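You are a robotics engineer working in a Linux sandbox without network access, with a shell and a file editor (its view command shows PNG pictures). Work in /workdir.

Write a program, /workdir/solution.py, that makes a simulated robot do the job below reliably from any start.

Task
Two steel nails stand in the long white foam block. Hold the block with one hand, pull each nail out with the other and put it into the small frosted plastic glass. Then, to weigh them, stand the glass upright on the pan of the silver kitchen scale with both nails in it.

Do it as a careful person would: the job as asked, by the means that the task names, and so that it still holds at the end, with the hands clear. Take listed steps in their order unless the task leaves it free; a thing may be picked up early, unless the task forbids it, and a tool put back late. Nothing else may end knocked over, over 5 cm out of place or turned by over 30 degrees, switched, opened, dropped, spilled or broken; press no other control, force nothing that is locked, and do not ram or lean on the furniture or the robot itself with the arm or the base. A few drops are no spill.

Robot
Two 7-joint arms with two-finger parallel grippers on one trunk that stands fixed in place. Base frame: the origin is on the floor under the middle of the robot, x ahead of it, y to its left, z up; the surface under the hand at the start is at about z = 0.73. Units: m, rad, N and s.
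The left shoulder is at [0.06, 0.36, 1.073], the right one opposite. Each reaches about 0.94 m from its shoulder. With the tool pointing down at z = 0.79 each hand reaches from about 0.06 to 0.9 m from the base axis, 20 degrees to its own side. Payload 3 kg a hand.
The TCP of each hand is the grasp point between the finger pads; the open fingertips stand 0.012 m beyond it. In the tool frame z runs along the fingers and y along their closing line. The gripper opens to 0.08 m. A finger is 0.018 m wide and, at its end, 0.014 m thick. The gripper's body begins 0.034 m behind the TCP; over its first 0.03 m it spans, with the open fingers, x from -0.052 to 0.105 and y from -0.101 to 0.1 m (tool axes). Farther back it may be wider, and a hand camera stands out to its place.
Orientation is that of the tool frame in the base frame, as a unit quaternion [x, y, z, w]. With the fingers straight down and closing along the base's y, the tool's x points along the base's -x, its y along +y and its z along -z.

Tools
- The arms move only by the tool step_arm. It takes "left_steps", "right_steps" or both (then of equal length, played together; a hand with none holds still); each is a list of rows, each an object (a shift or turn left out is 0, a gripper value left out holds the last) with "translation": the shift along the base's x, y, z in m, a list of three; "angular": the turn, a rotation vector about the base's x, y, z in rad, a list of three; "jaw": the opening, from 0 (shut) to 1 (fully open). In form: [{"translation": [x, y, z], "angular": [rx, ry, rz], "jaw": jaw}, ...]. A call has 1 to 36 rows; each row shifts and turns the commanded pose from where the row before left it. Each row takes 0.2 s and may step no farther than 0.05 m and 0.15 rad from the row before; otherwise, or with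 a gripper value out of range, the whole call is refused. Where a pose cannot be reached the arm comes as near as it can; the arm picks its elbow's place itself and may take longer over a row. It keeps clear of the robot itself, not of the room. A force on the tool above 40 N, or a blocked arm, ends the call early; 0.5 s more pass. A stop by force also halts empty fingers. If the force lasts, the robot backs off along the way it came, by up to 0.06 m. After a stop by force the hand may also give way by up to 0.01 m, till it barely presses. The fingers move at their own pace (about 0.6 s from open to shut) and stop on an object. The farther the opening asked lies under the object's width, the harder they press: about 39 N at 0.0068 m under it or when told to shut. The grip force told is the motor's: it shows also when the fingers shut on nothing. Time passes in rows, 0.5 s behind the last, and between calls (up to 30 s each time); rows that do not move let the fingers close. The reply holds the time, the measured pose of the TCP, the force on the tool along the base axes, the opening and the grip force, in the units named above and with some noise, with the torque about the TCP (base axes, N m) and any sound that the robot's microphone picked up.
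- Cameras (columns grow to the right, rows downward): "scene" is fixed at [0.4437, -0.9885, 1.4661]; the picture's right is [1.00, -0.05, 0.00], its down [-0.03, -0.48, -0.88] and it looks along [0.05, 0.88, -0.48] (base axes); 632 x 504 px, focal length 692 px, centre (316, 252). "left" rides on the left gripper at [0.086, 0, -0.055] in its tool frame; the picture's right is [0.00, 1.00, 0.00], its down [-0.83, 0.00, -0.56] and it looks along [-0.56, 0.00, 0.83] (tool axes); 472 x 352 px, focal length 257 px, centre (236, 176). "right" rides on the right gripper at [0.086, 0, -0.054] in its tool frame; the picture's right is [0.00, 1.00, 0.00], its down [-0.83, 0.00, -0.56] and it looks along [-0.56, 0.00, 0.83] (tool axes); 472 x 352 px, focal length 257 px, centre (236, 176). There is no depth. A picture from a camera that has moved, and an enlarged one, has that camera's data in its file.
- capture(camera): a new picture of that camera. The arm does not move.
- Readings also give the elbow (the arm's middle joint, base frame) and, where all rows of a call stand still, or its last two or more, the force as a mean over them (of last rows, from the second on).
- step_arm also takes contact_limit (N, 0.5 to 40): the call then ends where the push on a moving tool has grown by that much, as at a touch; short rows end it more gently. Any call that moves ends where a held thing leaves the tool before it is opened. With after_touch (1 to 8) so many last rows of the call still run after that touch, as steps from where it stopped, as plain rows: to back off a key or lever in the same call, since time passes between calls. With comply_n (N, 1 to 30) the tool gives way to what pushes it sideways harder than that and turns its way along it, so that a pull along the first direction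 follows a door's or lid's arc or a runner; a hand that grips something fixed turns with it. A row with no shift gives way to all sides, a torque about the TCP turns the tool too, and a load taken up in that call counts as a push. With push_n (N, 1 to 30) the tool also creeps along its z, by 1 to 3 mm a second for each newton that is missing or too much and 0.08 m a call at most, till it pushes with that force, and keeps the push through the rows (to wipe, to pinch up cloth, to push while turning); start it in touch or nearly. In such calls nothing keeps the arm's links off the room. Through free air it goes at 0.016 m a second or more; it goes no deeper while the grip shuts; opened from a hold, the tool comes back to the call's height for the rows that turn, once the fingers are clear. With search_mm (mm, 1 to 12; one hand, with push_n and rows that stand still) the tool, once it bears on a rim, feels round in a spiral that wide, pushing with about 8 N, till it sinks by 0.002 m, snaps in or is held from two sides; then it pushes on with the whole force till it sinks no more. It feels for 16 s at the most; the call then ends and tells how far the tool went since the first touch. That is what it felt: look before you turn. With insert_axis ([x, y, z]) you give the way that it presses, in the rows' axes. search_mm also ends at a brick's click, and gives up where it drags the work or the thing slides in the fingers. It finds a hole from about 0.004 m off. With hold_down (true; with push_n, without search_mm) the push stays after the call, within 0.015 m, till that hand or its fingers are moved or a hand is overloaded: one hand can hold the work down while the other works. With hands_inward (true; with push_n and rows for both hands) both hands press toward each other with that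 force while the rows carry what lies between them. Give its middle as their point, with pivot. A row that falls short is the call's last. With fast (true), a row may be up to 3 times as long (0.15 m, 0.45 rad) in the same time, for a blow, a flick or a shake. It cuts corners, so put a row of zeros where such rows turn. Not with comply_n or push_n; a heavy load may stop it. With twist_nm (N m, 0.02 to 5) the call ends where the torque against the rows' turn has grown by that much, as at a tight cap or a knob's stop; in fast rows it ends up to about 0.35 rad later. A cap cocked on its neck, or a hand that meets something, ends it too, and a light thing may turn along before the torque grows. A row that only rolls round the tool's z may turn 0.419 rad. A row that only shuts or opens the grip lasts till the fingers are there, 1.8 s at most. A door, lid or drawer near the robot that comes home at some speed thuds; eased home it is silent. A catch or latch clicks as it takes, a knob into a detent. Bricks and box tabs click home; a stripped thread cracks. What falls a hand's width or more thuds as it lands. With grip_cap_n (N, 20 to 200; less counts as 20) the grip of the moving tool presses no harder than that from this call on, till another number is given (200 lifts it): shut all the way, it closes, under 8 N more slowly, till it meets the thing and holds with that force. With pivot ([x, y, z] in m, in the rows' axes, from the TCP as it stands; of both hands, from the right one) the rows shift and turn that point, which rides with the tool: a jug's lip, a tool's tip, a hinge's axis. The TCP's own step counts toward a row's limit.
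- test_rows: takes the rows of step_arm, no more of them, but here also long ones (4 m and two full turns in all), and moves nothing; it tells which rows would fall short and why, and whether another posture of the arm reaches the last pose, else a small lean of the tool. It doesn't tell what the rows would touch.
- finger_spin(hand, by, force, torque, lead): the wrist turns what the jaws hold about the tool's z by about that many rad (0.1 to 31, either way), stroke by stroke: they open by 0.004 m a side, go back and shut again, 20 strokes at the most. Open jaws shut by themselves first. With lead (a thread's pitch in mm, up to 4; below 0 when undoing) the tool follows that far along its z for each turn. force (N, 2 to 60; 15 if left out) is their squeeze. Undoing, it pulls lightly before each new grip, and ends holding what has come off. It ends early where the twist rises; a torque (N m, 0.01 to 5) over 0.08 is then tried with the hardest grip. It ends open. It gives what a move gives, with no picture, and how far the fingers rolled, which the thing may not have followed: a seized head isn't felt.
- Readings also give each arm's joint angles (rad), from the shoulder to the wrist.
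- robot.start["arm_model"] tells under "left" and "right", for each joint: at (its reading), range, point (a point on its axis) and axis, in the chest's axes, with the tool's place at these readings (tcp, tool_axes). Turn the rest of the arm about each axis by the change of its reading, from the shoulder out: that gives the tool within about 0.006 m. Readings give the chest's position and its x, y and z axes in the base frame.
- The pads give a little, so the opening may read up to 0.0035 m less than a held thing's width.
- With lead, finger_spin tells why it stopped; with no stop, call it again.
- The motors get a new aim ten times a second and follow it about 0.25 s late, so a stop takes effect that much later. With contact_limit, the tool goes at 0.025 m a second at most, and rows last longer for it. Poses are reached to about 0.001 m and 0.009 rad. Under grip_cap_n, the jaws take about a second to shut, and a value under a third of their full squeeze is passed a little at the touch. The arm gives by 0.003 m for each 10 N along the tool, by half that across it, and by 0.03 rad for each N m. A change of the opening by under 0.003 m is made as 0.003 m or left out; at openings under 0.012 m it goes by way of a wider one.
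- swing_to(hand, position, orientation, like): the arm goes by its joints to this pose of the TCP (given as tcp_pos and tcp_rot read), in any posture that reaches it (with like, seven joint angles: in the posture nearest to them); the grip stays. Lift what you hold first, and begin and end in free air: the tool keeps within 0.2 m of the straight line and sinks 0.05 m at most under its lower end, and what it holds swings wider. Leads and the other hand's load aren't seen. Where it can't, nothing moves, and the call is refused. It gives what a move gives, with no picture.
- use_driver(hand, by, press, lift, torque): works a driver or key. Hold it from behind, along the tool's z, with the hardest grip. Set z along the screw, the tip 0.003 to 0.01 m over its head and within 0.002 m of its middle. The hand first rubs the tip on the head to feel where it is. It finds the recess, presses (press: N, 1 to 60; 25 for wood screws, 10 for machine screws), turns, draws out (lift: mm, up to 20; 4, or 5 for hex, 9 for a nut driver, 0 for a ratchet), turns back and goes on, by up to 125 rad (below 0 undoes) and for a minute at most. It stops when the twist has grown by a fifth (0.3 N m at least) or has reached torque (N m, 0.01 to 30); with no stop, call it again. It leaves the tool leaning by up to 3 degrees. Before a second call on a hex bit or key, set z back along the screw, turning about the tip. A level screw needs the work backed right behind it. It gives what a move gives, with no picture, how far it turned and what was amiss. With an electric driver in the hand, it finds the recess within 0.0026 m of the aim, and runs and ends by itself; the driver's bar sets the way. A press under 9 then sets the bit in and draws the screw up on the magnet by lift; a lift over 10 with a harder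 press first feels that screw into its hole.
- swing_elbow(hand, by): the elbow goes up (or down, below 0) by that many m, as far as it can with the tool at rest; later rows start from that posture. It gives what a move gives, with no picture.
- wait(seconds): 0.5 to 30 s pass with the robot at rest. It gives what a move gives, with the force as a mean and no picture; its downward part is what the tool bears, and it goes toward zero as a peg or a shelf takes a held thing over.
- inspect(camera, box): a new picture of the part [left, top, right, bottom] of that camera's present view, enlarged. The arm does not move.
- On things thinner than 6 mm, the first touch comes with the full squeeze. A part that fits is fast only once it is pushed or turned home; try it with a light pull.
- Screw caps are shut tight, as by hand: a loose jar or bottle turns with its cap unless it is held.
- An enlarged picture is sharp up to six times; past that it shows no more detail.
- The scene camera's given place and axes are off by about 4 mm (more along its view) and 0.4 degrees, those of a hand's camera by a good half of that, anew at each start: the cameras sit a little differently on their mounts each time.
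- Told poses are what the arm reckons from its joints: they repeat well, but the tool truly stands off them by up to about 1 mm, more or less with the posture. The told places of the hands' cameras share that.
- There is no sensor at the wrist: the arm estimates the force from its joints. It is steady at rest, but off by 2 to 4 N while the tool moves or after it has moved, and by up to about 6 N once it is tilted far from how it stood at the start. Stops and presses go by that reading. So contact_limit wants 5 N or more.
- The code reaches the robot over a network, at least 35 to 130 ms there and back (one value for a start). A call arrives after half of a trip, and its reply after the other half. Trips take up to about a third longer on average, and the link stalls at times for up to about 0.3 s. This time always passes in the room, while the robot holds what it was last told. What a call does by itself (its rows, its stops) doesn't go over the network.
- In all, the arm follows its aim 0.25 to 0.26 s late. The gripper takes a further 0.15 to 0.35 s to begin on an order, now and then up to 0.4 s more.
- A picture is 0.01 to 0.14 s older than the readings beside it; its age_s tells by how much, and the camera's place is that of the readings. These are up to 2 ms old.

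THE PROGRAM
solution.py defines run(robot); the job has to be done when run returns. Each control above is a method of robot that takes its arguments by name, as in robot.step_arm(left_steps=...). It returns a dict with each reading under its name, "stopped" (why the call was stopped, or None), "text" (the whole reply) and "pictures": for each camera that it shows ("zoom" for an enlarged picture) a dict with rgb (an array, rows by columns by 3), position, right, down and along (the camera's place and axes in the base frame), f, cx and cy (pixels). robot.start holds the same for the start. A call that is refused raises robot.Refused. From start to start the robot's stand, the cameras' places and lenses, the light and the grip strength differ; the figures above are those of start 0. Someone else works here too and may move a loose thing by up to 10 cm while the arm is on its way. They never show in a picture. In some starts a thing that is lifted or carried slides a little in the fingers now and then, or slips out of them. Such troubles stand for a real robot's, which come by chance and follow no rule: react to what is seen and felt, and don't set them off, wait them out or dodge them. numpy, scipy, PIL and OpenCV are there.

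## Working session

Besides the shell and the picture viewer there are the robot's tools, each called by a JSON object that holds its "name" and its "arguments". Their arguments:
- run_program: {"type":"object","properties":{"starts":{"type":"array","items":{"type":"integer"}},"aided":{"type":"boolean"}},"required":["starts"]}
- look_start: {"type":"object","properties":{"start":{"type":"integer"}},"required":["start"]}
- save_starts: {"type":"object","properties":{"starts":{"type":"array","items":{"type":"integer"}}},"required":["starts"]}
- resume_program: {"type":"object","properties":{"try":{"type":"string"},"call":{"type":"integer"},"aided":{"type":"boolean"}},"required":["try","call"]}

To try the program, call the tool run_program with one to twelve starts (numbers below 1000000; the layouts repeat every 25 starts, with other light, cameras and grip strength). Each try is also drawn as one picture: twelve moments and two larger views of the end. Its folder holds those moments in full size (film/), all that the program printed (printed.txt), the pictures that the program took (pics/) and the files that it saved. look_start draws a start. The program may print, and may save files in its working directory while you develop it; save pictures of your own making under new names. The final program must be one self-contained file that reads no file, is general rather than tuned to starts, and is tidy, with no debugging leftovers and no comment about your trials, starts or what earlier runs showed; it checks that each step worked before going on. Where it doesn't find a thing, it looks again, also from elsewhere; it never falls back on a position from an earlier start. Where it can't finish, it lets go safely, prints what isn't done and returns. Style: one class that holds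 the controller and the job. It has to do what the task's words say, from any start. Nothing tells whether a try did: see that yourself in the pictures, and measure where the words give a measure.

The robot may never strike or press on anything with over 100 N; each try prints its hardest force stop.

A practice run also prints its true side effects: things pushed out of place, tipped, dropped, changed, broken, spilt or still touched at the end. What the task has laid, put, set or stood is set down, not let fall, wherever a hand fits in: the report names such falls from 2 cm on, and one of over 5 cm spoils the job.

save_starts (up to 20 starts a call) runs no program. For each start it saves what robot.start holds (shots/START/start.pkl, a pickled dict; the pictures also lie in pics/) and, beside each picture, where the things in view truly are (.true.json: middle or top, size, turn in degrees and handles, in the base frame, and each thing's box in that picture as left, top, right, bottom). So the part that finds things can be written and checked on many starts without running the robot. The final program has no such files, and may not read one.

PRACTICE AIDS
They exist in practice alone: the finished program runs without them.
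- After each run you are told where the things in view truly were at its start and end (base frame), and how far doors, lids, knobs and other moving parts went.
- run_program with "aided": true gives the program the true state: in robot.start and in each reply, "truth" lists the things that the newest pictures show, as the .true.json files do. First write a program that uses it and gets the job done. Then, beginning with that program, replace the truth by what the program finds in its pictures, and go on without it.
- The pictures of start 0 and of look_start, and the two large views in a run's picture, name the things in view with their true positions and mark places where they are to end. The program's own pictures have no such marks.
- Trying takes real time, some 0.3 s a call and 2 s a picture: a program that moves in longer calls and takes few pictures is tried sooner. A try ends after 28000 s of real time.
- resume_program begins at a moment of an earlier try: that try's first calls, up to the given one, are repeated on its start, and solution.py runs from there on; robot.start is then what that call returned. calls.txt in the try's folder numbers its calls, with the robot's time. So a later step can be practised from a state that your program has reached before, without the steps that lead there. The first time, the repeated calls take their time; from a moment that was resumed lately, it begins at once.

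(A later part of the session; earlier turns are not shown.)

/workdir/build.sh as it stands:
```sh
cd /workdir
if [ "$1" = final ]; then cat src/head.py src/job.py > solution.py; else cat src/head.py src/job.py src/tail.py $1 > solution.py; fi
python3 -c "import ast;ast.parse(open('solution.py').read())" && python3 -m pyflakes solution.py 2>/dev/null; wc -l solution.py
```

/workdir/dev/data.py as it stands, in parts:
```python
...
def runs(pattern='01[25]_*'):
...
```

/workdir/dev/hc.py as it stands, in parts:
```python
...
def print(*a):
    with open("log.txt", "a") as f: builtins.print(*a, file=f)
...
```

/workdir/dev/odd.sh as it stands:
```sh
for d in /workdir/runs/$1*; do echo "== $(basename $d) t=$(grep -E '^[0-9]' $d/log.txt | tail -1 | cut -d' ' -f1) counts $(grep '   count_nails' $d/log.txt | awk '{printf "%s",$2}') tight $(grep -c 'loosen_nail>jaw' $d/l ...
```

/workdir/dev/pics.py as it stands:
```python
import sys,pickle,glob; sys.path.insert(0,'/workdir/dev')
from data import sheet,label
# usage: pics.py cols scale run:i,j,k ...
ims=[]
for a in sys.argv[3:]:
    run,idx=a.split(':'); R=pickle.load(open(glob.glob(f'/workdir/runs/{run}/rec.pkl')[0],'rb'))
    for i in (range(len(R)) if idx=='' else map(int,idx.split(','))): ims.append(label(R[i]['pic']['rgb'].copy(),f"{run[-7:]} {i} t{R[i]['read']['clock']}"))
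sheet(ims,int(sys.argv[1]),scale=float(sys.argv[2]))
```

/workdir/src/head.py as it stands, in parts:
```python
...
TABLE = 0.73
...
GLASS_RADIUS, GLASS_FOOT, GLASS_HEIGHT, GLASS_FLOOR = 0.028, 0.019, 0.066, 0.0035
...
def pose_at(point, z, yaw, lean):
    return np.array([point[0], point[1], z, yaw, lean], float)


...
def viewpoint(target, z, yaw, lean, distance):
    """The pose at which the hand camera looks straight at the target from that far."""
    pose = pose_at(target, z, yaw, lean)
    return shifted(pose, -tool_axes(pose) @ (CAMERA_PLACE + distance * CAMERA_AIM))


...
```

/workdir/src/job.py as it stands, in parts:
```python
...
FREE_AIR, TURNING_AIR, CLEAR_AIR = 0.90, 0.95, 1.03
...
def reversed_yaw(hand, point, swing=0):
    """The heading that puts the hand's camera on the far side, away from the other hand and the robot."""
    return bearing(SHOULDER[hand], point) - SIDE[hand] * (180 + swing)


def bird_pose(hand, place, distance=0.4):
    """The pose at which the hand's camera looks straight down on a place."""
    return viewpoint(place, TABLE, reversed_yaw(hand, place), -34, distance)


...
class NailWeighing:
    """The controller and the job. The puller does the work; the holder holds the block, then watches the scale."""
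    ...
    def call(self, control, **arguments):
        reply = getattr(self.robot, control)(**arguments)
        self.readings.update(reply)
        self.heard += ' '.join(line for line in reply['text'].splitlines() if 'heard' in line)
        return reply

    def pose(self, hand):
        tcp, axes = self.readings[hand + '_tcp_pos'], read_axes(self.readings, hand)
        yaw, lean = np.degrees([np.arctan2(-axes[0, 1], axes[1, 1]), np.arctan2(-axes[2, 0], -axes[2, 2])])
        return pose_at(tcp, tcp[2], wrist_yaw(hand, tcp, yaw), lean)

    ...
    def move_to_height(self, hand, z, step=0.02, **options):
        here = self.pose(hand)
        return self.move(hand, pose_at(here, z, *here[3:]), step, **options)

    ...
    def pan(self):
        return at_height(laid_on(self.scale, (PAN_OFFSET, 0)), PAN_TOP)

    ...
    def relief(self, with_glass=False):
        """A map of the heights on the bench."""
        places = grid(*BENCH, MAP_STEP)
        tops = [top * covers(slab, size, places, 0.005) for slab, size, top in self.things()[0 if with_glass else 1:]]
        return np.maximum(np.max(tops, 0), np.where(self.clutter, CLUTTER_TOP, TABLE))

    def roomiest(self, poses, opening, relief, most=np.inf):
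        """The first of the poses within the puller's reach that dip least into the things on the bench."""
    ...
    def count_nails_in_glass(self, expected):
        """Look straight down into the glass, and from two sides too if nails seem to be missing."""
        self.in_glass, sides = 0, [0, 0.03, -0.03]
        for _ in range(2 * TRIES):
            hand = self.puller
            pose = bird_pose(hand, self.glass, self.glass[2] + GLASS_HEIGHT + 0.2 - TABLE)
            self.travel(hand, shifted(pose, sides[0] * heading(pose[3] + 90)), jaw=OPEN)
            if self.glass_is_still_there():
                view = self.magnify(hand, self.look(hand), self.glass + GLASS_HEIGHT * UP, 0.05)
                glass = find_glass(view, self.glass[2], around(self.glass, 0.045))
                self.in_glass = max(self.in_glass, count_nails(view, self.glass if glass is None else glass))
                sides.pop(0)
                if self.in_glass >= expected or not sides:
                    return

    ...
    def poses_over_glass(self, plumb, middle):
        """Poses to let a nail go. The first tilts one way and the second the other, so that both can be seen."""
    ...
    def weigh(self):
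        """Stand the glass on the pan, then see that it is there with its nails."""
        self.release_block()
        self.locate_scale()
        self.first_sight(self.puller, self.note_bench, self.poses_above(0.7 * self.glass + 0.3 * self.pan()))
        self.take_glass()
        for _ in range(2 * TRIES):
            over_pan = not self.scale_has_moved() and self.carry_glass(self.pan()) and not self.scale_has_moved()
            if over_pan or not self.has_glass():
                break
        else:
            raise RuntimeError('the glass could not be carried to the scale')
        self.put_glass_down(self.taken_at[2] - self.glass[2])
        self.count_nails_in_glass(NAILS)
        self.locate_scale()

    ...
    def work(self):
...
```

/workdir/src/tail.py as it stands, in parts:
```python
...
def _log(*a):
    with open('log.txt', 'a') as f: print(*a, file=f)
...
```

{"name": "run_program", "arguments": {"starts": [26,27,28]}}

```text
start 26: the program ran to its end; ended at 97 s after 87 calls; force stops 0; side effects: none; picture: runs/021_start26/film.png
truly, at the start (base frame, m): polystyrene foam block middle [0.75, 0.05, 0.776], turned -180.0 degrees; frosted plastic glass middle [0.75, -0.1, 0.763], turned 90.0 degrees; kitchen scale pan top [0.412, -0.03, 0.748], turned 90.0 degrees; plastic bowl middle [0.62, -0.23, 0.761], turned 90.0 degrees; funnel middle [0.35, -0.25, 0.792], turned 110.0 degrees; wooden cube middle [0.52, -0.362, 0.75], turned 98.0 degrees; kitchen scale middle [0.43, -0.03, 0.739], turned 90.0 degrees; plastic bowl middle [0.506, 0.324, 0.761], turned 90.0 degrees; steel nail middle [0.701, 0.053, 0.835], turned -180.0 degrees; kitchen scale tare button middle [0.516, 0.025, 0.749], slid to -0.0 (shut 0.0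, open 0.002); wooden cube middle [0.705, -0.375, 0.75], turned 60.0 degrees; teaspoon middle [0.39, 0.14, 0.737], turned 170.0 degrees; steel nail middle [0.795, 0.052, 0.835], turned -180.0 degrees; wooden cube middle [0.645, -0.445, 0.75], turned 102.0 degrees; sorting tray middle [0.37, -0.46, 0.745], turned 93.0 degrees; wooden cube middle [0.615, -0.505, 0.75], turned 117.0 degrees
truly, at the end (base frame, m): polystyrene foam block middle [0.83, 0.067, 0.776], turned -180.0 degrees; frosted plastic glass middle [0.409, -0.022, 0.781], turned 90.0 degrees; kitchen scale pan top [0.412, -0.03, 0.748], turned 90.0 degrees; steel nail middle [0.395, -0.024, 0.786], turned 167.0 degrees; steel nail middle [0.422, -0.017, 0.786], turned -165.0 degrees; kitchen scale middle [0.43, -0.03, 0.739], turned 90.0 degrees; plastic bowl middle [0.506, 0.324, 0.761], turned 90.0 degrees; kitchen scale tare button middle [0.516, 0.025, 0.749], slid to -0.0 (shut 0.0, open 0.002); teaspoon middle [0.39, 0.14, 0.737], turned 170.0 degrees; funnel middle [0.35, -0.25, 0.792], turned 110.0 degrees; crumpled tissue middle [0.357, 0.445, 0.747], its own corners [[0.381, 0.5, 0.752], [0.391, 0.506, 0.759], [0.292, 0.475, 0.739], [0.296, 0.476, 0.734]], 28% lying open; deep plastic plate middle [0.338, 0.435, 0.746], turned 90.0 degrees; plastic bowl middle [0.62, -0.23, 0.761], turned 90.0 degrees; wooden cube middle [0.52, -0.362, 0.75], turned 98.0 degrees
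truly, parts that move: kitchen scale tare button slides from 0 (shut) to 2 (open) mm: -0 at the start, -0 to -0 on the way, -0 at the end
Done: the glass stands on the scale with both nails in it.

start 27: the program ran to its end; ended at 100 s after 87 calls; force stops 0; side effects: none; picture: runs/021_start27/film.png
truly, at the start (base frame, m): polystyrene foam block middle [0.75, 0.15, 0.776], turned -180.0 degrees; frosted plastic glass middle [0.75, 0.0, 0.763], turned 90.0 degrees; kitchen scale pan top [0.412, 0.07, 0.748], turned 90.0 degrees; plastic bowl middle [0.506, 0.424, 0.761], turned 90.0 degrees; wooden cube middle [0.52, -0.262, 0.75], turned 98.0 degrees; plastic bowl middle [0.62, -0.13, 0.761], turned 90.0 degrees; kitchen scale tare button middle [0.516, 0.125, 0.749], slid to -0.0 (shut 0.0, open 0.002); teaspoon middle [0.39, 0.24, 0.737], turned 170.0 degrees; funnel middle [0.35, -0.15, 0.792], turned 110.0 degrees; wooden cube middle [0.645, -0.345, 0.75], turned 102.0 degrees; wooden cube middle [0.705, -0.275, 0.75], turned 60.0 degrees; steel nail middle [0.795, 0.152, 0.835], turned -180.0 degrees; kitchen scale middle [0.43, 0.07, 0.739], turned 90.0 degrees; wooden cube middle [0.615, -0.405, 0.75], turned 117.0 degrees; sorting tray middle [0.37, -0.36, 0.745], turned 93.0 degrees; wooden cube middle [0.51, -0.452, 0.75], turned 68.0 degrees
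truly, at the end (base frame, m): polystyrene foam block middle [0.751, 0.15, 0.776], turned -180.0 degrees; frosted plastic glass middle [0.411, 0.068, 0.781], turned 90.0 degrees; kitchen scale pan top [0.412, 0.07, 0.748], turned 90.0 degrees; steel nail middle [0.397, 0.063, 0.787], turned 172.0 degrees; steel nail middle [0.422, 0.075, 0.786], turned 174.0 degrees; kitchen scale middle [0.43, 0.07, 0.739], turned 90.0 degrees; plastic bowl middle [0.506, 0.424, 0.761], turned 90.0 degrees; kitchen scale tare button middle [0.516, 0.125, 0.749], slid to -0.0 (shut 0.0, open 0.002); teaspoon middle [0.39, 0.24, 0.737], turned 170.0 degrees; funnel middle [0.35, -0.15, 0.792], turned 110.0 degrees; crumpled tissue middle [0.357, 0.545, 0.747], its own corners [[0.382, 0.6, 0.752], [0.391, 0.606, 0.759], [0.292, 0.575, 0.739], [0.296, 0.576, 0.734]], 28% lying open; deep plastic plate middle [0.338, 0.535, 0.746], turned 90.0 degrees; plastic bowl middle [0.62, -0.13, 0.761], turned 90.0 degrees; wooden cube middle [0.52, -0.262, 0.75], turned 98.0 degrees
truly, parts that move: kitchen scale tare button slides from 0 (shut) to 2 (open) mm: -0 at the start, -0 to -0 on the way, -0 at the end
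Done: the glass stands on the scale with both nails in it.

start 28: the program ran to its end; ended at 102 s after 85 calls; force stops 0; side effects: none; picture: runs/021_start28/film.png
truly, at the start (base frame, m): polystyrene foam block middle [0.75, 0.1, 0.776], turned -180.0 degrees; frosted plastic glass middle [0.75, -0.05, 0.763], turned 90.0 degrees; kitchen scale pan top [0.412, 0.02, 0.748], turned 90.0 degrees; plastic bowl middle [0.506, 0.374, 0.761], turned 90.0 degrees; steel nail middle [0.701, 0.103, 0.835], turned -180.0 degrees; plastic bowl middle [0.62, -0.18, 0.761], turned 90.0 degrees; wooden cube middle [0.52, -0.312, 0.75], turned 98.0 degrees; wooden cube middle [0.705, -0.325, 0.75], turned 60.0 degrees; wooden cube middle [0.645, -0.395, 0.75], turned 102.0 degrees; kitchen scale tare button middle [0.516, 0.075, 0.749], slid to -0.0 (shut 0.0, open 0.002); wooden cube middle [0.615, -0.455, 0.75], turned 117.0 degrees; teaspoon middle [0.39, 0.19, 0.737], turned 170.0 degrees; funnel middle [0.35, -0.2, 0.792], turned 110.0 degrees; crumpled tissue middle [0.357, 0.495, 0.747], its own corners [[0.381, 0.55, 0.752], [0.391, 0.556, 0.759], [0.292, 0.525, 0.739], [0.296, 0.526, 0.734]], 28% lying open; deep plastic plate middle [0.338, 0.485, 0.746], turned 90.0 degrees; wooden cube middle [0.51, -0.502, 0.75], turned 68.0 degrees
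truly, at the end (base frame, m): polystyrene foam block middle [0.751, 0.098, 0.776], turned 180.0 degrees; frosted plastic glass middle [0.409, 0.017, 0.781], turned 90.0 degrees; kitchen scale pan top [0.412, 0.02, 0.748], turned 90.0 degrees; steel nail middle [0.395, 0.013, 0.787], turned 171.0 degrees; steel nail middle [0.42, 0.022, 0.786], turned -179.0 degrees; kitchen scale middle [0.43, 0.02, 0.739], turned 90.0 degrees; plastic bowl middle [0.506, 0.374, 0.761], turned 90.0 degrees; kitchen scale tare button middle [0.516, 0.075, 0.749], slid to -0.0 (shut 0.0, open 0.002); teaspoon middle [0.39, 0.19, 0.737], turned 170.0 degrees; funnel middle [0.35, -0.2, 0.792], turned 110.0 degrees; crumpled tissue middle [0.357, 0.495, 0.747], its own corners [[0.381, 0.55, 0.752], [0.391, 0.556, 0.759], [0.292, 0.525, 0.739], [0.296, 0.526, 0.734]], 28% lying open; deep plastic plate middle [0.338, 0.485, 0.746], turned 90.0 degrees; plastic bowl middle [0.62, -0.18, 0.761], turned 90.0 degrees; wooden cube middle [0.52, -0.312, 0.75], turned 98.0 degrees
truly, parts that move: kitchen scale tare button slides from 0 (shut) to 2 (open) mm: -0 at the start, -0 to -0 on the way, -0 at the end
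Done: the glass stands on the scale with both nails in it.
```

```bash
cd /workdir; sh dev/odd.sh 021; sed -n '70,200p' runs/021_start26/log.txt | cut -c1-150
```

```text
== 021_start26 t=96.8 counts 122 tight 0 carry [ 0.41  -0.024  0.813] gaps 0.0349 0.0417 
== 021_start27 t=99.7 counts 122 tight 0 carry [0.412 0.067 0.812] gaps 0.0186 0.0123 
      1    FALSE move right [  0.412   0.067   0.797 182.521  -0.344] 0.003
== 021_start28 t=101.8 counts 122 tight 0 carry [0.412 0.017 0.813] gaps 0.031 0.0272 
      pic 16 right put_nail_in_glass>count_nails_in_glass>magnify
         find_glass [0.7485, -0.0995, 0.73]
         count_nails 2
60.5 l weigh>release_block>jaw [0.625 0.051 0.801] -0/38 w 0.0796/0.0798 g 0.0/0.0 F [-1.1, -0.6, -0.4]  
61.4 l weigh>release_block>move [0.576 0.051 0.86 ] -0/38 w 0.0796/0.0798 g 0.0/0.0 F [-0.5, 0.2, 0.6]  
62.4 l travel>move_to_height>move [0.576 0.051 0.9  ] -0/38 w 0.0796/0.0798 g 0.1/0.0 F [-1.9, 0.7, -0.1]  
64.9 l park>travel>move [0.499 0.34  1.031] -0/0 w 0.0796/0.0798 g 0.1/0.0 F [-0.1, -0.8, -1.1]  
67.9 l first_sight>travel>move [0.407 0.285 1.042] -85/15 w 0.0796/0.0798 g 0.1/0.0 F [0.5, -1.1, -0.9]  
      pic 17 left watch_scale>first_sight>look
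         find_scale [0.4276, -0.0226, 0.7535]
69.8 r first_sight>travel>move [ 0.613 -0.093  1.036] 206/-34 w 0.0796/0.0798 g 0.1/0.1 F [-0.4, 0.2, -0.7]  
      pic 18 right weigh>first_sight>look
         find_block None
         find_glass [0.75, -0.0985, 0.73]
         roomiest [0.75, -0.099, 0.783, 175.756, 0.0]
72.1 r come_down_on_glass>travel>move [ 0.751 -0.098  0.9  ] 176/-0 w 0.0796/0.0798 g 0.1/0.1 F [-1.0, 0.9, 1.4]  
      pic 19 right glass_is_still_there>first_sight>look
         find_block None
         find_glass [0.7505, -0.098, 0.73]
73.8 r take_glass>come_down_on_glass>move [ 0.75  -0.098  0.83 ] 176/-0 w 0.0796/0.0798 g 0.0/0.0 F [-0.7, -0.4, 0.2]  
      pic 20 right glass_is_still_there>first_sight>look
         find_block None
         find_glass [0.7515, -0.1, 0.73]
76.5 r take_glass>come_down_on_glass>move [ 0.751 -0.101  0.783] 176/-0 w 0.0796/0.0798 g 0.0/0.1 F [0.1, 1.4, 1.0]  
78.2 r close_on_glass>close_puller>jaw [ 0.751 -0.1    0.783] 176/0 w 0.0796/0.0598 g 0.1/0.1 F [-0.3, 0.7, 0.5]  
79.7 r close_on_glass>close_puller>jaw [ 0.751 -0.1    0.783] 176/0 w 0.0796/0.0552 g 0.1/10.3 F [-0.3, 0.6, 0.6]  
80.7 l first_sight>travel>move [0.404 0.242 1.043] -85/15 w 0.0796/0.0552 g 0.0/10.2 F [0.3, -0.2, -0.1]  
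      pic 21 left watch_scale>first_sight>look
         find_scale [0.4271, -0.0293, -0.1193]
         scale_has_moved False
82.1 r carry_glass>move_to_height>move [ 0.752 -0.1    0.813] 176/0 w 0.0796/0.0552 g 0.0/9.9 F [-0.2, 0.4, -0.9]  
86.2 r weigh>carry_glass>move [ 0.41  -0.024  0.813] 176/0 w 0.0796/0.0552 g 0.1/10.3 F [0.9, 0.2, 0.8]  
      pic 22 left watch_scale>first_sight>look
         find_scale [0.4275, -0.0308, -0.3034]
         scale_has_moved False
88.2 r set_down>move_to_height>move [ 0.41  -0.023  0.801] 176/0 w 0.0796/0.055 g 0.1/10.2 F [-0.3, 0.4, 0.4] stopped in row 5 (right hand): the force
   FALSE move right [  0.41   -0.024   0.798 175.872   0.008] 0.003
89.9 r put_glass_down>open_puller>jaw [ 0.41  -0.023  0.801] 176/0 w 0.0796/0.08 g 0.1/0.0 F [0.0, 0.5, -0.1]  
91.5 r open_puller>move_to_height>move [ 0.41  -0.024  0.899] 176/0 w 0.0796/0.08 g 0.1/0.0 F [-0.1, -0.2, 0.3]  
94.1 r count_nails_in_glass>travel>move [ 0.381 -0.051  0.921] 224/-34 w 0.0796/0.08 g 0.0/0.1 F [-0.2, -1.8, -0.7]  
      pic 23 right glass_is_still_there>first_sight>look
         find_block None
         find_glass [0.4096, -0.023, 0.748]
      pic 24 right weigh>count_nails_in_glass>look
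      pic 25 right weigh>count_nails_in_glass>magnify
         find_glass [0.4076, -0.022, 0.748]
         count_nails 2
      pic 26 left watch_scale>first_sight>look
         find_scale [0.4273, -0.0301, -0.1877]
96.8 r let_go>move_to_height>move [ 0.381 -0.05   1.03 ] 224/-34 w 0.0796/0.08 g 0.0/0.1 F [0.5, -1.3, -0.2]  
```

```bash
cd /workdir; python3 dev/pics.py 3 1.0 021_start26:15,17,18 021_start27:18 021_start28:18,19
```

```text
(no output)
```

View /workdir/view/m.png

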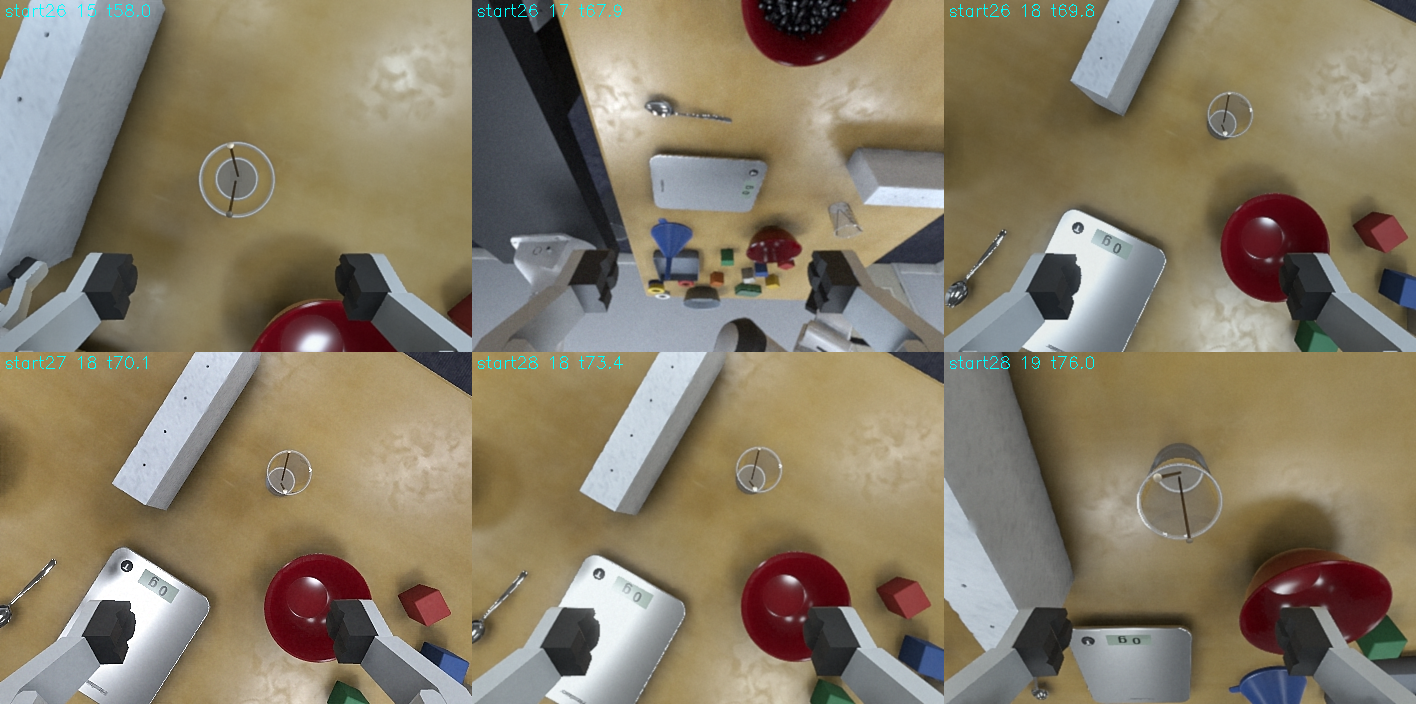

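```bash
cd /workdir; python3 - <<'E'
s=open('src/job.py').read()
def rep(a,b):
    global s
    assert s.count(a)==1,a
    s=s.replace(a,b)
rep('''def bird_pose(hand, place, distance=0.4):
    """The pose at which the hand's camera looks straight down on a place."""
    return viewpoint(place, TABLE, reversed_yaw(hand, place), -34, distance)''','''def bird_pose(hand, place, z=TABLE + 0.43, swing=-25):
    """The pose at which the hand's camera looks straight down on a place from that height."""
    return viewpoint(place, z, reversed_yaw(hand, place, swing), -34, 0)''')
rep("bird_pose(hand, self.glass, self.glass[2] + GLASS_HEIGHT + 0.2 - TABLE)","bird_pose(hand, self.glass, self.glass[2] + GLASS_HEIGHT + 0.2, 0)")
rep("0.7 * self.glass + 0.3 * self.pan()","0.85 * self.glass + 0.15 * self.pan()")
open('src/job.py','w').write(s)
E
cat > src/x3.py <<'E'

# self-inflicted faults: the hand itself lets a nail or the glass go on its way
MODE = open('/workdir/dev/mode.txt').read().split() if False else MODE_HERE
def _truth(c, tag):
    _log('TRUTH', tag, [(t['name'][:7], t['centre'], t.get('tilt'), t.get('yaw')) for t in c.readings.get('truth', []) if t['name'] in ('steel nail', 'frosted plastic glass')])
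def run(robot):
    c = NailWeighing(robot)
    rng = np.random.default_rng(int(robot.start['left_tcp_pos'][0]*1e4) + int(robot.start['right_tcp_pos'][1]*-1e5))
    state = dict(nail=int(rng.integers(0, 2)) if 'nail' in MODE else -1, glass='glass' in MODE, n=0)
    put, carry = c.put_nail_in_glass, c.carry_glass
    def put2(plumb, middle):
        if state['n'] == state['nail']:
            goal = c.roomiest(c.poses_over_glass(plumb, middle), 0.0125, c.relief()); goal[2] = FREE_AIR
            f = rng.choice([0.1, 0.3, 0.5, 0.7]); here = c.pose(c.puller)
            rows = c.rows(c.puller, [goal], 0.02); k = max(0, int(f*len(rows))-2); rows[k]['jaw'] = 0.15
            c.call('step_arm', **{c.puller + '_steps': rows}); _log('INJECT nail', f)
        state['n'] += 1
        return put(plumb, middle)
    def carry2(place):
        if state['glass'] and place[2] > TABLE:
            state['glass'] = False; z = 0.813 if 'low' in MODE else rng.choice([0.813, 0.84, 0.86])
            c.move_to_height(c.puller, z); here = c.pose(c.puller)
            rows = c.rows(c.puller, [pose_at(place, z, *here[3:])], 0.02); k = rng.integers(2, 9); rows[k]['jaw'] = 0.8
            c.call('step_arm', **{c.puller + '_steps': rows[:k+6]}); _log('INJECT glass', z, k)
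            return False
        return carry(place)
    c.put_nail_in_glass, c.carry_glass = put2, carry2
    try: c.work()
    except Exception: _log(_tb.format_exc()); print(_tb.format_exc()[-300:])
    _pickle.dump(_rec, open('rec.pkl', 'wb'))
E
sed -i "s/^MODE = .*/MODE = MODE_HERE/" src/x3.py
cat > dev/mk.sh <<'E'
cd /workdir; sed "s/MODE_HERE/'$2'/" src/$1.py > /tmp/x.py; sh build.sh /tmp/x.py
E
sh dev/mk.sh x3 nail
```

```text
1180 solution.py
```

{"name": "run_program", "arguments": {"starts": [0,1,2], "aided": true}}

```text
start 0: the program ran to its end; ended at 128 s after 116 calls; force stops 0; side effects: none; picture: runs/022_start0/film.png
truly, at the start (base frame, m): polystyrene foam block middle [0.75, 0.1, 0.776], turned -180.0 degrees; frosted plastic glass middle [0.75, -0.05, 0.763], turned 90.0 degrees; kitchen scale pan top [0.412, 0.02, 0.748], turned 90.0 degrees; plastic bowl middle [0.62, -0.18, 0.761], turned 90.0 degrees; wooden cube middle [0.52, -0.312, 0.75], turned 98.0 degrees; wooden cube middle [0.705, -0.325, 0.75], turned 60.0 degrees; steel nail middle [0.701, 0.103, 0.835], turned -180.0 degrees; funnel middle [0.35, -0.2, 0.792], turned 110.0 degrees; plastic bowl middle [0.506, 0.374, 0.761], turned 90.0 degrees; wooden cube middle [0.645, -0.395, 0.75], turned 102.0 degrees; kitchen scale tare button middle [0.516, 0.075, 0.749], slid to -0.0 (shut 0.0, open 0.002); kitchen scale middle [0.43, 0.02, 0.739], turned 90.0 degrees; teaspoon middle [0.39, 0.19, 0.737], turned 170.0 degrees; steel nail middle [0.795, 0.102, 0.835], turned -180.0 degrees; wooden cube middle [0.615, -0.455, 0.75], turned 117.0 degrees; sorting tray middle [0.37, -0.41, 0.745], turned 93.0 degrees
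truly, at the end (base frame, m): polystyrene foam block middle [0.751, 0.102, 0.776], turned -179.0 degrees; frosted plastic glass middle [0.41, 0.022, 0.781], turned 90.0 degrees; kitchen scale pan top [0.412, 0.02, 0.748], turned 90.0 degrees; steel nail middle [0.397, 0.016, 0.787], turned 157.0 degrees; kitchen scale middle [0.43, 0.02, 0.739], turned 90.0 degrees; plastic bowl middle [0.506, 0.374, 0.761], turned 90.0 degrees; kitchen scale tare button middle [0.516, 0.075, 0.749], slid to -0.0 (shut 0.0, open 0.002); teaspoon middle [0.39, 0.19, 0.737], turned 170.0 degrees; funnel middle [0.35, -0.2, 0.792], turned 110.0 degrees; crumpled tissue middle [0.357, 0.495, 0.747], its own corners [[0.381, 0.55, 0.752], [0.391, 0.556, 0.759], [0.292, 0.525, 0.739], [0.296, 0.526, 0.734]], 28% lying open; deep plastic plate middle [0.338, 0.485, 0.746], turned 90.0 degrees; plastic bowl middle [0.62, -0.18, 0.761], turned 90.0 degrees; wooden cube middle [0.52, -0.312, 0.75], turned 98.0 degrees
truly, parts that move: kitchen scale tare button slides from 0 (shut) to 2 (open) mm: -0 at the start, -0 to -0 on the way, -0 at the end
Done: the glass stands on the scale with both nails in it.

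start 1: the program ran to its end; ended at 197 s after 160 calls; force stops 0; side effects: none; picture: runs/022_start1/film.png
truly, at the start (base frame, m): polystyrene foam block middle [0.75, 0.05, 0.776], turned -180.0 degrees; frosted plastic glass middle [0.75, -0.1, 0.763], turned 90.0 degrees; kitchen scale pan top [0.412, -0.03, 0.748], turned 90.0 degrees; plastic bowl middle [0.62, -0.23, 0.761], turned 90.0 degrees; wooden cube middle [0.52, -0.362, 0.75], turned 98.0 degrees; wooden cube middle [0.705, -0.375, 0.75], turned 60.0 degrees; steel nail middle [0.701, 0.053, 0.835], turned -180.0 degrees; wooden cube middle [0.645, -0.445, 0.75], turned 102.0 degrees; plastic bowl middle [0.506, 0.324, 0.761], turned 90.0 degrees; wooden cube middle [0.615, -0.505, 0.75], turned 117.0 degrees; kitchen scale tare button middle [0.516, 0.025, 0.749], slid to -0.0 (shut 0.0, open 0.002); funnel middle [0.35, -0.25, 0.792], turned 110.0 degrees; steel nail middle [0.795, 0.052, 0.835], turned -180.0 degrees; teaspoon middle [0.39, 0.14, 0.737], turned 170.0 degrees; wooden cube middle [0.51, -0.552, 0.75], turned 68.0 degrees; wooden cube middle [0.715, -0.56, 0.75], turned 131.0 degrees
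truly, at the end (base frame, m): polystyrene foam block middle [0.751, 0.047, 0.776], turned 179.0 degrees; frosted plastic glass middle [0.779, -0.19, 0.763], turned 90.0 degrees; kitchen scale pan top [0.412, -0.03, 0.748], turned 90.0 degrees; plastic bowl middle [0.506, 0.324, 0.761], turned 90.0 degrees; steel nail middle [0.702, -0.017, 0.732], turned 174.0 degrees; steel nail middle [0.766, -0.196, 0.769], turned -171.0 degrees; crumpled tissue middle [0.357, 0.445, 0.747], its own corners [[0.381, 0.5, 0.752], [0.391, 0.506, 0.759], [0.292, 0.475, 0.739], [0.296, 0.476, 0.734]], 28% lying open; plastic bowl middle [0.62, -0.23, 0.761], turned 90.0 degrees; kitchen scale tare button middle [0.516, 0.025, 0.749], slid to -0.0 (shut 0.0, open 0.002); deep plastic plate middle [0.338, 0.435, 0.746], turned 90.0 degrees; teaspoon middle [0.39, 0.14, 0.737], turned 170.0 degrees; kitchen scale middle [0.43, -0.03, 0.739], turned 90.0 degrees; tape measure middle [0.699, 0.579, 0.747], turned 37.0 degrees; hex key middle [0.376, 0.623, 0.732], turned 45.0 degrees
truly, parts that move: kitchen scale tare button slides from 0 (shut) to 2 (open) mm: -0 at the start, -0 to -0 on the way, -0 at the end
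Stopped: a nail could not be brought into the glass.
Not done: 1 of 2 nails were seen in the glass.
Not done: the glass does not stand on the scale.

start 2: the program ran to its end; ended at 187 s after 154 calls; force stops 0; side effects: none; picture: runs/022_start2/film.png
truly, at the start (base frame, m): polystyrene foam block middle [0.75, 0.15, 0.776], turned -180.0 degrees; frosted plastic glass middle [0.75, 0.0, 0.763], turned 90.0 degrees; kitchen scale pan top [0.412, 0.07, 0.748], turned 90.0 degrees; plastic bowl middle [0.62, -0.13, 0.761], turned 90.0 degrees; plastic bowl middle [0.506, 0.424, 0.761], turned 90.0 degrees; wooden cube middle [0.705, -0.275, 0.75], turned 60.0 degrees; wooden cube middle [0.52, -0.262, 0.75], turned 98.0 degrees; wooden cube middle [0.645, -0.345, 0.75], turned 102.0 degrees; steel nail middle [0.701, 0.153, 0.835], turned -180.0 degrees; steel nail middle [0.795, 0.152, 0.835], turned -180.0 degrees; wooden cube middle [0.615, -0.405, 0.75], turned 117.0 degrees; crumpled tissue middle [0.357, 0.545, 0.747], its own corners [[0.381, 0.6, 0.752], [0.391, 0.606, 0.759], [0.292, 0.575, 0.739], [0.296, 0.576, 0.734]], 28% lying open; teaspoon middle [0.39, 0.24, 0.737], turned 170.0 degrees; kitchen scale tare button middle [0.516, 0.125, 0.749], slid to -0.0 (shut 0.0, open 0.002); deep plastic plate middle [0.338, 0.535, 0.746], turned 90.0 degrees; funnel middle [0.35, -0.15, 0.792], turned 110.0 degrees
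truly, at the end (base frame, m): polystyrene foam block middle [0.752, 0.154, 0.776], turned -180.0 degrees; frosted plastic glass middle [0.408, 0.066, 0.781], turned 87.0 degrees; kitchen scale pan top [0.412, 0.07, 0.748], turned 90.0 degrees; steel nail middle [0.394, 0.061, 0.787], turned 143.0 degrees; kitchen scale middle [0.43, 0.07, 0.739], turned 90.0 degrees; plastic bowl middle [0.506, 0.424, 0.761], turned 90.0 degrees; teaspoon middle [0.39, 0.24, 0.737], turned 170.0 degrees; kitchen scale tare button middle [0.516, 0.125, 0.749], slid to -0.0 (shut 0.0, open 0.002); funnel middle [0.35, -0.15, 0.792], turned 110.0 degrees; crumpled tissue middle [0.357, 0.545, 0.747], its own corners [[0.381, 0.6, 0.752], [0.391, 0.606, 0.759], [0.292, 0.575, 0.739], [0.296, 0.576, 0.734]], 28% lying open; deep plastic plate middle [0.338, 0.535, 0.746], turned 90.0 degrees; plastic bowl middle [0.62, -0.13, 0.761], turned 90.0 degrees; steel nail middle [0.671, -0.01, 0.732], turned -42.0 degrees
truly, parts that move: kitchen scale tare button slides from 0 (shut) to 2 (open) mm: -0 at the start, -0 to -0 on the way, -0 at the end
Not done: 1 of 2 nails were seen in the glass.
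```

```bash
cd /workdir; cat > dev/after.sh <<'E'
# after.sh run_start pattern lines
sed -n "/$2/,\$p" /workdir/runs/$1/log.txt | grep -v -E "find_block None|      pic |watch_block" | sed -E 's/ w ([0-9.]+)\/([0-9.]+) g ([0-9.]+)\/([0-9.]+)/ w\2 g\4/; s/stopped in row [0-9]+ \((right|left) hand\)/STOP/; s/the force on the tool changed.*/contact/; s/  +/ /g; s/[a-z_]+>([a-z_]+>[a-z_]+ )/\1/' | cut -c1-135 | head -$3
E
sh dev/after.sh 022_start0 find_lying_nail 32; echo; sh dev/after.sh 022_start1 find_lying_nail 400 | tail -42;
```

```text
 find_lying_nail [0.5383, -0.0284, -81.0]
 roomiest None
91.5 r travel>move [ 0.5 -0.34 1.029] 153/-0 w0.0799 g0.1 F [0.5, -0.4, 1.2] 
 roomiest None
94.6 l travel>move [0.407 0.284 1.042] -85/15 w0.0799 g0.0 F [1.2, 2.2, 1.0] 
 find_scale [0.4281, 0.0226, -0.4397]
97.3 r travel>move [ 0.659 -0.037 1.066] 182/-34 w0.0799 g0.0 F [-0.1, -1.6, -1.7] 
 find_block [0.7501, 0.1057, 0.9361]
 find_glass [0.7495, -0.046, 0.73]
 roomiest [0.749, -0.046, 0.783, 179.485, 0.0]
99.9 r travel>move [ 0.75 -0.048 0.901] 179/-0 w0.0799 g0.1 F [-0.1, 0.5, -0.8] 
 find_glass [0.75, -0.048, 0.73]
102.4 r come_down_on_glass>move [ 0.75 -0.048 0.83 ] 179/-0 w0.0799 g0.0 F [1.9, -0.4, 0.2] 
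 find_glass [0.75, -0.0485, 0.73]
105.2 r come_down_on_glass>move [ 0.75 -0.048 0.782] 180/0 w0.0799 g0.0 F [0.7, -0.2, 0.7] 
107.0 r close_puller>jaw [ 0.75 -0.048 0.782] 180/0 w0.0601 g0.0 F [0.8, 0.0, 0.4] 
108.7 r close_puller>jaw [ 0.75 -0.048 0.783] 180/0 w0.0551 g10.9 F [1.1, 0.3, 0.6] 
 find_scale [0.4284, 0.0228, -0.1093]
 scale_has_moved False
110.1 r move_to_height>move [ 0.75 -0.048 0.813] 180/0 w0.0551 g10.9 F [0.0, -1.3, -0.2] 
114.3 r carry_glass>move [0.41 0.022 0.813] 180/-0 w0.0551 g10.9 F [0.3, -0.7, 0.3] 
 find_scale [0.4284, 0.0214, -0.1079]
 scale_has_moved False
116.4 r move_to_height>move [0.41 0.022 0.8 ] 180/0 w0.0551 g10.7 F [0.2, -0.3, 0.6] STOP: contact
 FALSE move right [ 0.41 0.022 0.798 179.656 -0. ] 0.003
118.2 r open_puller>jaw [0.41 0.022 0.8 ] 180/0 w0.0799 g0.2 F [0.2, -0.4, 0.7] 
119.7 r move_to_height>move [0.41 0.021 0.899] 180/0 w0.0799 g0.1 F [0.5, -0.2, 0.6] 
122.2 r travel>move [ 0.383 -0.007 0.921] 228/-34 w0.0799 g0.0 F [0.1, -0.9, -0.8] 
 find_glass [0.4092, 0.0223, 0.748]
 find_glass [0.4097, 0.0253, 0.748]
 count_nails 1
124.5 r travel>move [ 0.402 -0.026 0.92 ] 228/-34 w0.0799 g0.0 F [-0.2, -2.4, -1.4] 

 roomiest [0.776, -0.19, 0.819, 193.33, -60.0]
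149.9 r move_to_height>move [ 0.698 -0.042 0.95 ] 81/15 w0.0011 g39.8 F [-0.1, 1.0, -1.5] 
155.2 r travel>move [ 0.775 -0.19 0.95 ] 193/-60 w0.0011 g40.4 F [-1.5, -0.4, -0.6] 
156.9 r travel>move [ 0.775 -0.192 0.9 ] 193/-60 w0.0011 g40.4 F [-0.8, 0.5, -0.9] 
 find_glass None
 find_glass None
159.6 r travel>move [ 0.74 -0.18 1.066] 168/-34 w0.0011 g39.8 F [-1.2, 0.3, 0.1] 
 find_block [0.7523, 0.0489, -0.9166]
 find_glass [0.7804, -0.1898, 0.73]
 FALSE glass_is_still_there
 roomiest [0.776, -0.191, 0.819, 193.293, -60.0]
163.2 r travel>move [ 0.775 -0.192 0.899] 194/-60 w0.0011 g39.9 F [-0.8, 0.7, -2.3] 
 find_glass None
 find_glass None
165.9 r travel>move [ 0.741 -0.181 1.067] 168/-34 w0.0011 g39.7 F [-1.5, 0.5, 0.5] 
 find_block [0.7523, 0.0492, -0.9235]
 find_glass [0.7804, -0.1898, 0.73]
 FALSE glass_is_still_there
 roomiest [0.776, -0.191, 0.819, 193.293, -60.0]
169.2 r travel>move [ 0.776 -0.19 0.901] 193/-60 w0.0011 g40.2 F [-1.4, -0.7, -2.2] 
 find_glass None
 find_glass None
171.7 r travel>move [ 0.741 -0.181 1.066] 169/-34 w0.0011 g40.1 F [-1.3, 0.5, -2.2] 
 find_block [0.7527, 0.0493, -0.903]
 find_glass [0.7804, -0.1893, 0.73]
 FALSE glass_is_still_there
 roomiest [0.776, -0.19, 0.819, 193.33, -60.0]
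175.0 r travel>move [ 0.775 -0.19 0.9 ] 193/-60 w0.0011 g40.0 F [-1.0, 1.0, -1.4] 
 find_glass None
 find_glass None
178.2 r travel>move [ 0.741 -0.182 1.066] 168/-34 w0.0011 g40.2 F [-0.8, 0.9, 0.0] 
 find_block [0.7526, 0.0492, -0.9487]
 find_glass [0.7804, -0.1898, 0.73]
 FALSE glass_is_still_there
181.9 r travel>move [ 0.698 -0.042 0.95 ] 81/15 w0.0011 g40.1 F [-1.3, -1.2, 2.0] 
183.0 r travel>move [ 0.698 -0.042 0.9 ] 81/15 w0.0011 g39.3 F [-1.5, 0.9, 0.6] 
188.6 r move_to_height>move [ 0.698 -0.042 0.773] 81/15 w0.0011 g40.1 F [-0.7, 0.0, 1.2] 
191.7 r move_to_height>move [ 0.698 -0.041 0.745] 81/15 w0.0011 g39.6 F [-0.8, 1.7, 0.6] STOP: contact
 FALSE move right [ 0.698 -0.042 0.741 80.997 15.079] 0.003
193.4 r open_puller>jaw [ 0.698 -0.041 0.745] 81/15 w0.0261 g0.1 F [-1.0, 1.7, 0.5] 
195.6 r move_to_height>move [ 0.697 -0.042 0.899] 81/15 w0.0261 g0.1 F [-2.4, -0.3, -1.3] 
197.0 r move_to_height>move [ 0.698 -0.042 1.031] 81/15 w0.0261 g0.0 F [-0.3, 0.3, -0.5] 
```

```bash
cd /workdir; sh dev/after.sh 022_start2 find_lying_nail 400 | grep -E "find_lying|roomiest|FALSE|count_nails [0-9]|jaw|heard" | head -50
```

```text
 find_lying_nail [0.6702, -0.0118, 51.0]
 roomiest [0.685, 0.008, 0.745, 251.0, 15.0]
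 find_lying_nail [0.6693, -0.0098, 51.0]
 FALSE move right [ 0.685 0.009 0.772 250.881 14.985] 0.01
 FALSE move right [ 0.685 0.009 0.739 251.011 14.356] 0.003
108.9 r close_puller>jaw [0.685 0.008 0.783] 251/15 w0.0 g19.4 F [-0.3, 0.5, 0.0] 
113.6 r open_puller>jaw [0.684 0.008 0.9 ] 251/15 w0.0279 g0.0 F [-0.5, 0.0, 0.1] 
 find_lying_nail [0.5352, 0.0327, -84.0]
 roomiest None
 roomiest None
 roomiest [0.761, -0.098, 0.783, 175.529, 0.0]
152.9 r close_puller>jaw [ 0.762 -0.098 0.782] 175/-0 w0.06 g0.1 F [0.5, 0.5, -0.7] 
154.7 r close_puller>jaw [ 0.762 -0.098 0.782] 175/-0 w0.0555 g9.0 F [0.6, 0.6, -0.5] 
 FALSE move right [ 0.41 0.066 0.798 175.529 0.229] 0.003
170.7 r open_puller>jaw [0.41 0.066 0.8 ] 176/0 w0.0801 g0.0 F [-0.3, 0.0, -0.4] 
 count_nails 1
 FALSE glass_is_still_there
 count_nails 1
 count_nails 1
```

```bash
cd /workdir; grep -n -E "INJECT|pic .*(pick_up|magnify)|count_nails [0-9]|find_lying_nail" runs/022_start0/log.txt | cut -c1-100; grep -n -B3 "find_glass None" runs/022_start1/log.txt | grep pic | head -3;  grep -E "pic .*(pick_up)|find_lying_nail" runs/022_start2/log.txt; python3 - <<'E'
import sys; sys.path.insert(0,'dev')
from data import *
for run in ('022_start0','022_start2'):
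    last=None
    for i,r in enumerate(runs(run)):
        s=str([(n['centre'],n['tilt']) for n in r['nails'] if n['tilt']>40 or n['centre'][2]>0.8])+str(r['known'].get('frosted plastic glass',{}).get('centre'))
        if s!=last: print(run,i,s)
        last=s
E
```

```text
44:      pic 10 right put_nail_in_glass>count_nails_in_glass>magnify
46:         count_nails 1
57:INJECT nail 0.1
73:      pic 16 right put_nail_in_glass>count_nails_in_glass>magnify
75:         count_nails 1
80:      pic 19 right put_nail_in_glass>count_nails_in_glass>magnify
82:         count_nails 1
87:      pic 22 right put_nail_in_glass>count_nails_in_glass>magnify
89:         count_nails 1
108:      pic 27 right pick_up_nail>first_sight>look
111:         find_lying_nail [0.5383, -0.0284, -81.0]
151:      pic 36 right weigh>count_nails_in_glass>magnify
153:         count_nails 1
159:      pic 39 right weigh>count_nails_in_glass>magnify
161:         count_nails 2
178-      pic 39 right glass_is_still_there>first_sight>look
189-      pic 41 right glass_is_still_there>first_sight>look
200-      pic 43 right glass_is_still_there>first_sight>look
      pic 27 right pick_up_nail>first_sight>look
         find_lying_nail [0.6702, -0.0118, 51.0]
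      pic 28 right fetch_nail>pick_up_nail>look
         find_lying_nail [0.6693, -0.0098, 51.0]
      pic 33 right pick_up_nail>first_sight>look
         find_lying_nail [0.5352, 0.0327, -84.0]
022_start0 0 [([0.701, 0.103, 0.835], 0), ([0.795, 0.102, 0.835], 0)][0.75, -0.05, 0.763]
022_start0 5 [([0.702, 0.104, 0.833], 0), ([0.796, 0.104, 0.835], 0)][0.75, -0.05, 0.763]
022_start0 6 [([0.747, -0.052, 0.874], 7), ([0.796, 0.105, 0.835], 0)][0.75, -0.05, 0.763]
022_start0 7 [([0.75, -0.049, 0.81], 7), ([0.796, 0.105, 0.835], 0)][0.75, -0.05, 0.763]
022_start0 8 [([0.795, 0.105, 0.835], 0)][0.75, -0.05, 0.763]
022_start0 11 [([0.795, 0.104, 0.835], 0)][0.75, -0.05, 0.763]
022_start0 12 [([0.804, 0.056, 0.732], 89)][0.75, -0.05, 0.763]
022_start0 28 [][0.75, -0.05, 0.763]
022_start0 29 [([0.804, 0.056, 0.732], 89)][0.75, -0.05, 0.763]
022_start0 32 [([0.804, 0.056, 0.732], 89)][0.75, -0.049, 0.763]
022_start0 33 [([0.804, 0.056, 0.732], 89)][0.41, 0.022, 0.793]
022_start0 34 [][0.41, 0.022, 0.781]
022_start0 37 [([0.804, 0.056, 0.732], 89)][0.41, 0.022, 0.781]
022_start2 0 [([0.701, 0.153, 0.835], 0), ([0.795, 0.152, 0.835], 0)][0.75, 0.0, 0.763]
022_start2 5 [([0.702, 0.154, 0.835], 0), ([0.796, 0.153, 0.835], 0)][0.75, 0.0, 0.763]
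022_start2 6 [([0.796, 0.152, 0.835], 0), ([0.671, -0.01, 0.732], 89)][0.75, 0.0, 0.763]
022_start2 7 [([0.671, -0.01, 0.732], 89), ([0.796, 0.152, 0.835], 0)][0.76, -0.098, 0.763]
022_start2 8 [([0.796, 0.152, 0.835], 0), ([0.671, -0.01, 0.732], 89)][0.76, -0.098, 0.763]
022_start2 17 [([0.796, 0.153, 0.835], 0), ([0.671, -0.01, 0.732], 89)][0.76, -0.098, 0.763]
022_start2 18 [([0.759, -0.099, 0.875], 7), ([0.671, -0.01, 0.732], 89)][0.76, -0.098, 0.763]
022_start2 19 [([0.76, -0.098, 0.809], 8), ([0.671, -0.01, 0.732], 89)][0.76, -0.098, 0.763]
022_start2 20 [([0.671, -0.01, 0.732], 89)][0.76, -0.098, 0.763]
022_start2 34 [][0.76, -0.098, 0.763]
022_start2 35 [([0.671, -0.01, 0.732], 89)][0.76, -0.098, 0.763]
022_start2 38 [([0.671, -0.01, 0.732], 89)][0.76, -0.097, 0.763]
022_start2 39 [([0.394, 0.061, 0.851], 19), ([0.671, -0.01, 0.732], 89)][0.408, 0.066, 0.846]
022_start2 40 [([0.671, -0.01, 0.732], 89)][0.408, 0.066, 0.781]
022_start2 44 [][0.408, 0.066, 0.781]
022_start2 45 [([0.671, -0.01, 0.732], 89)][0.408, 0.066, 0.781]
```

```bash
cd /workdir; python3 dev/pics.py 3 1.0 022_start0:27,36,39 022_start1:39 022_start2:28,33
```

```text
(no output)
```

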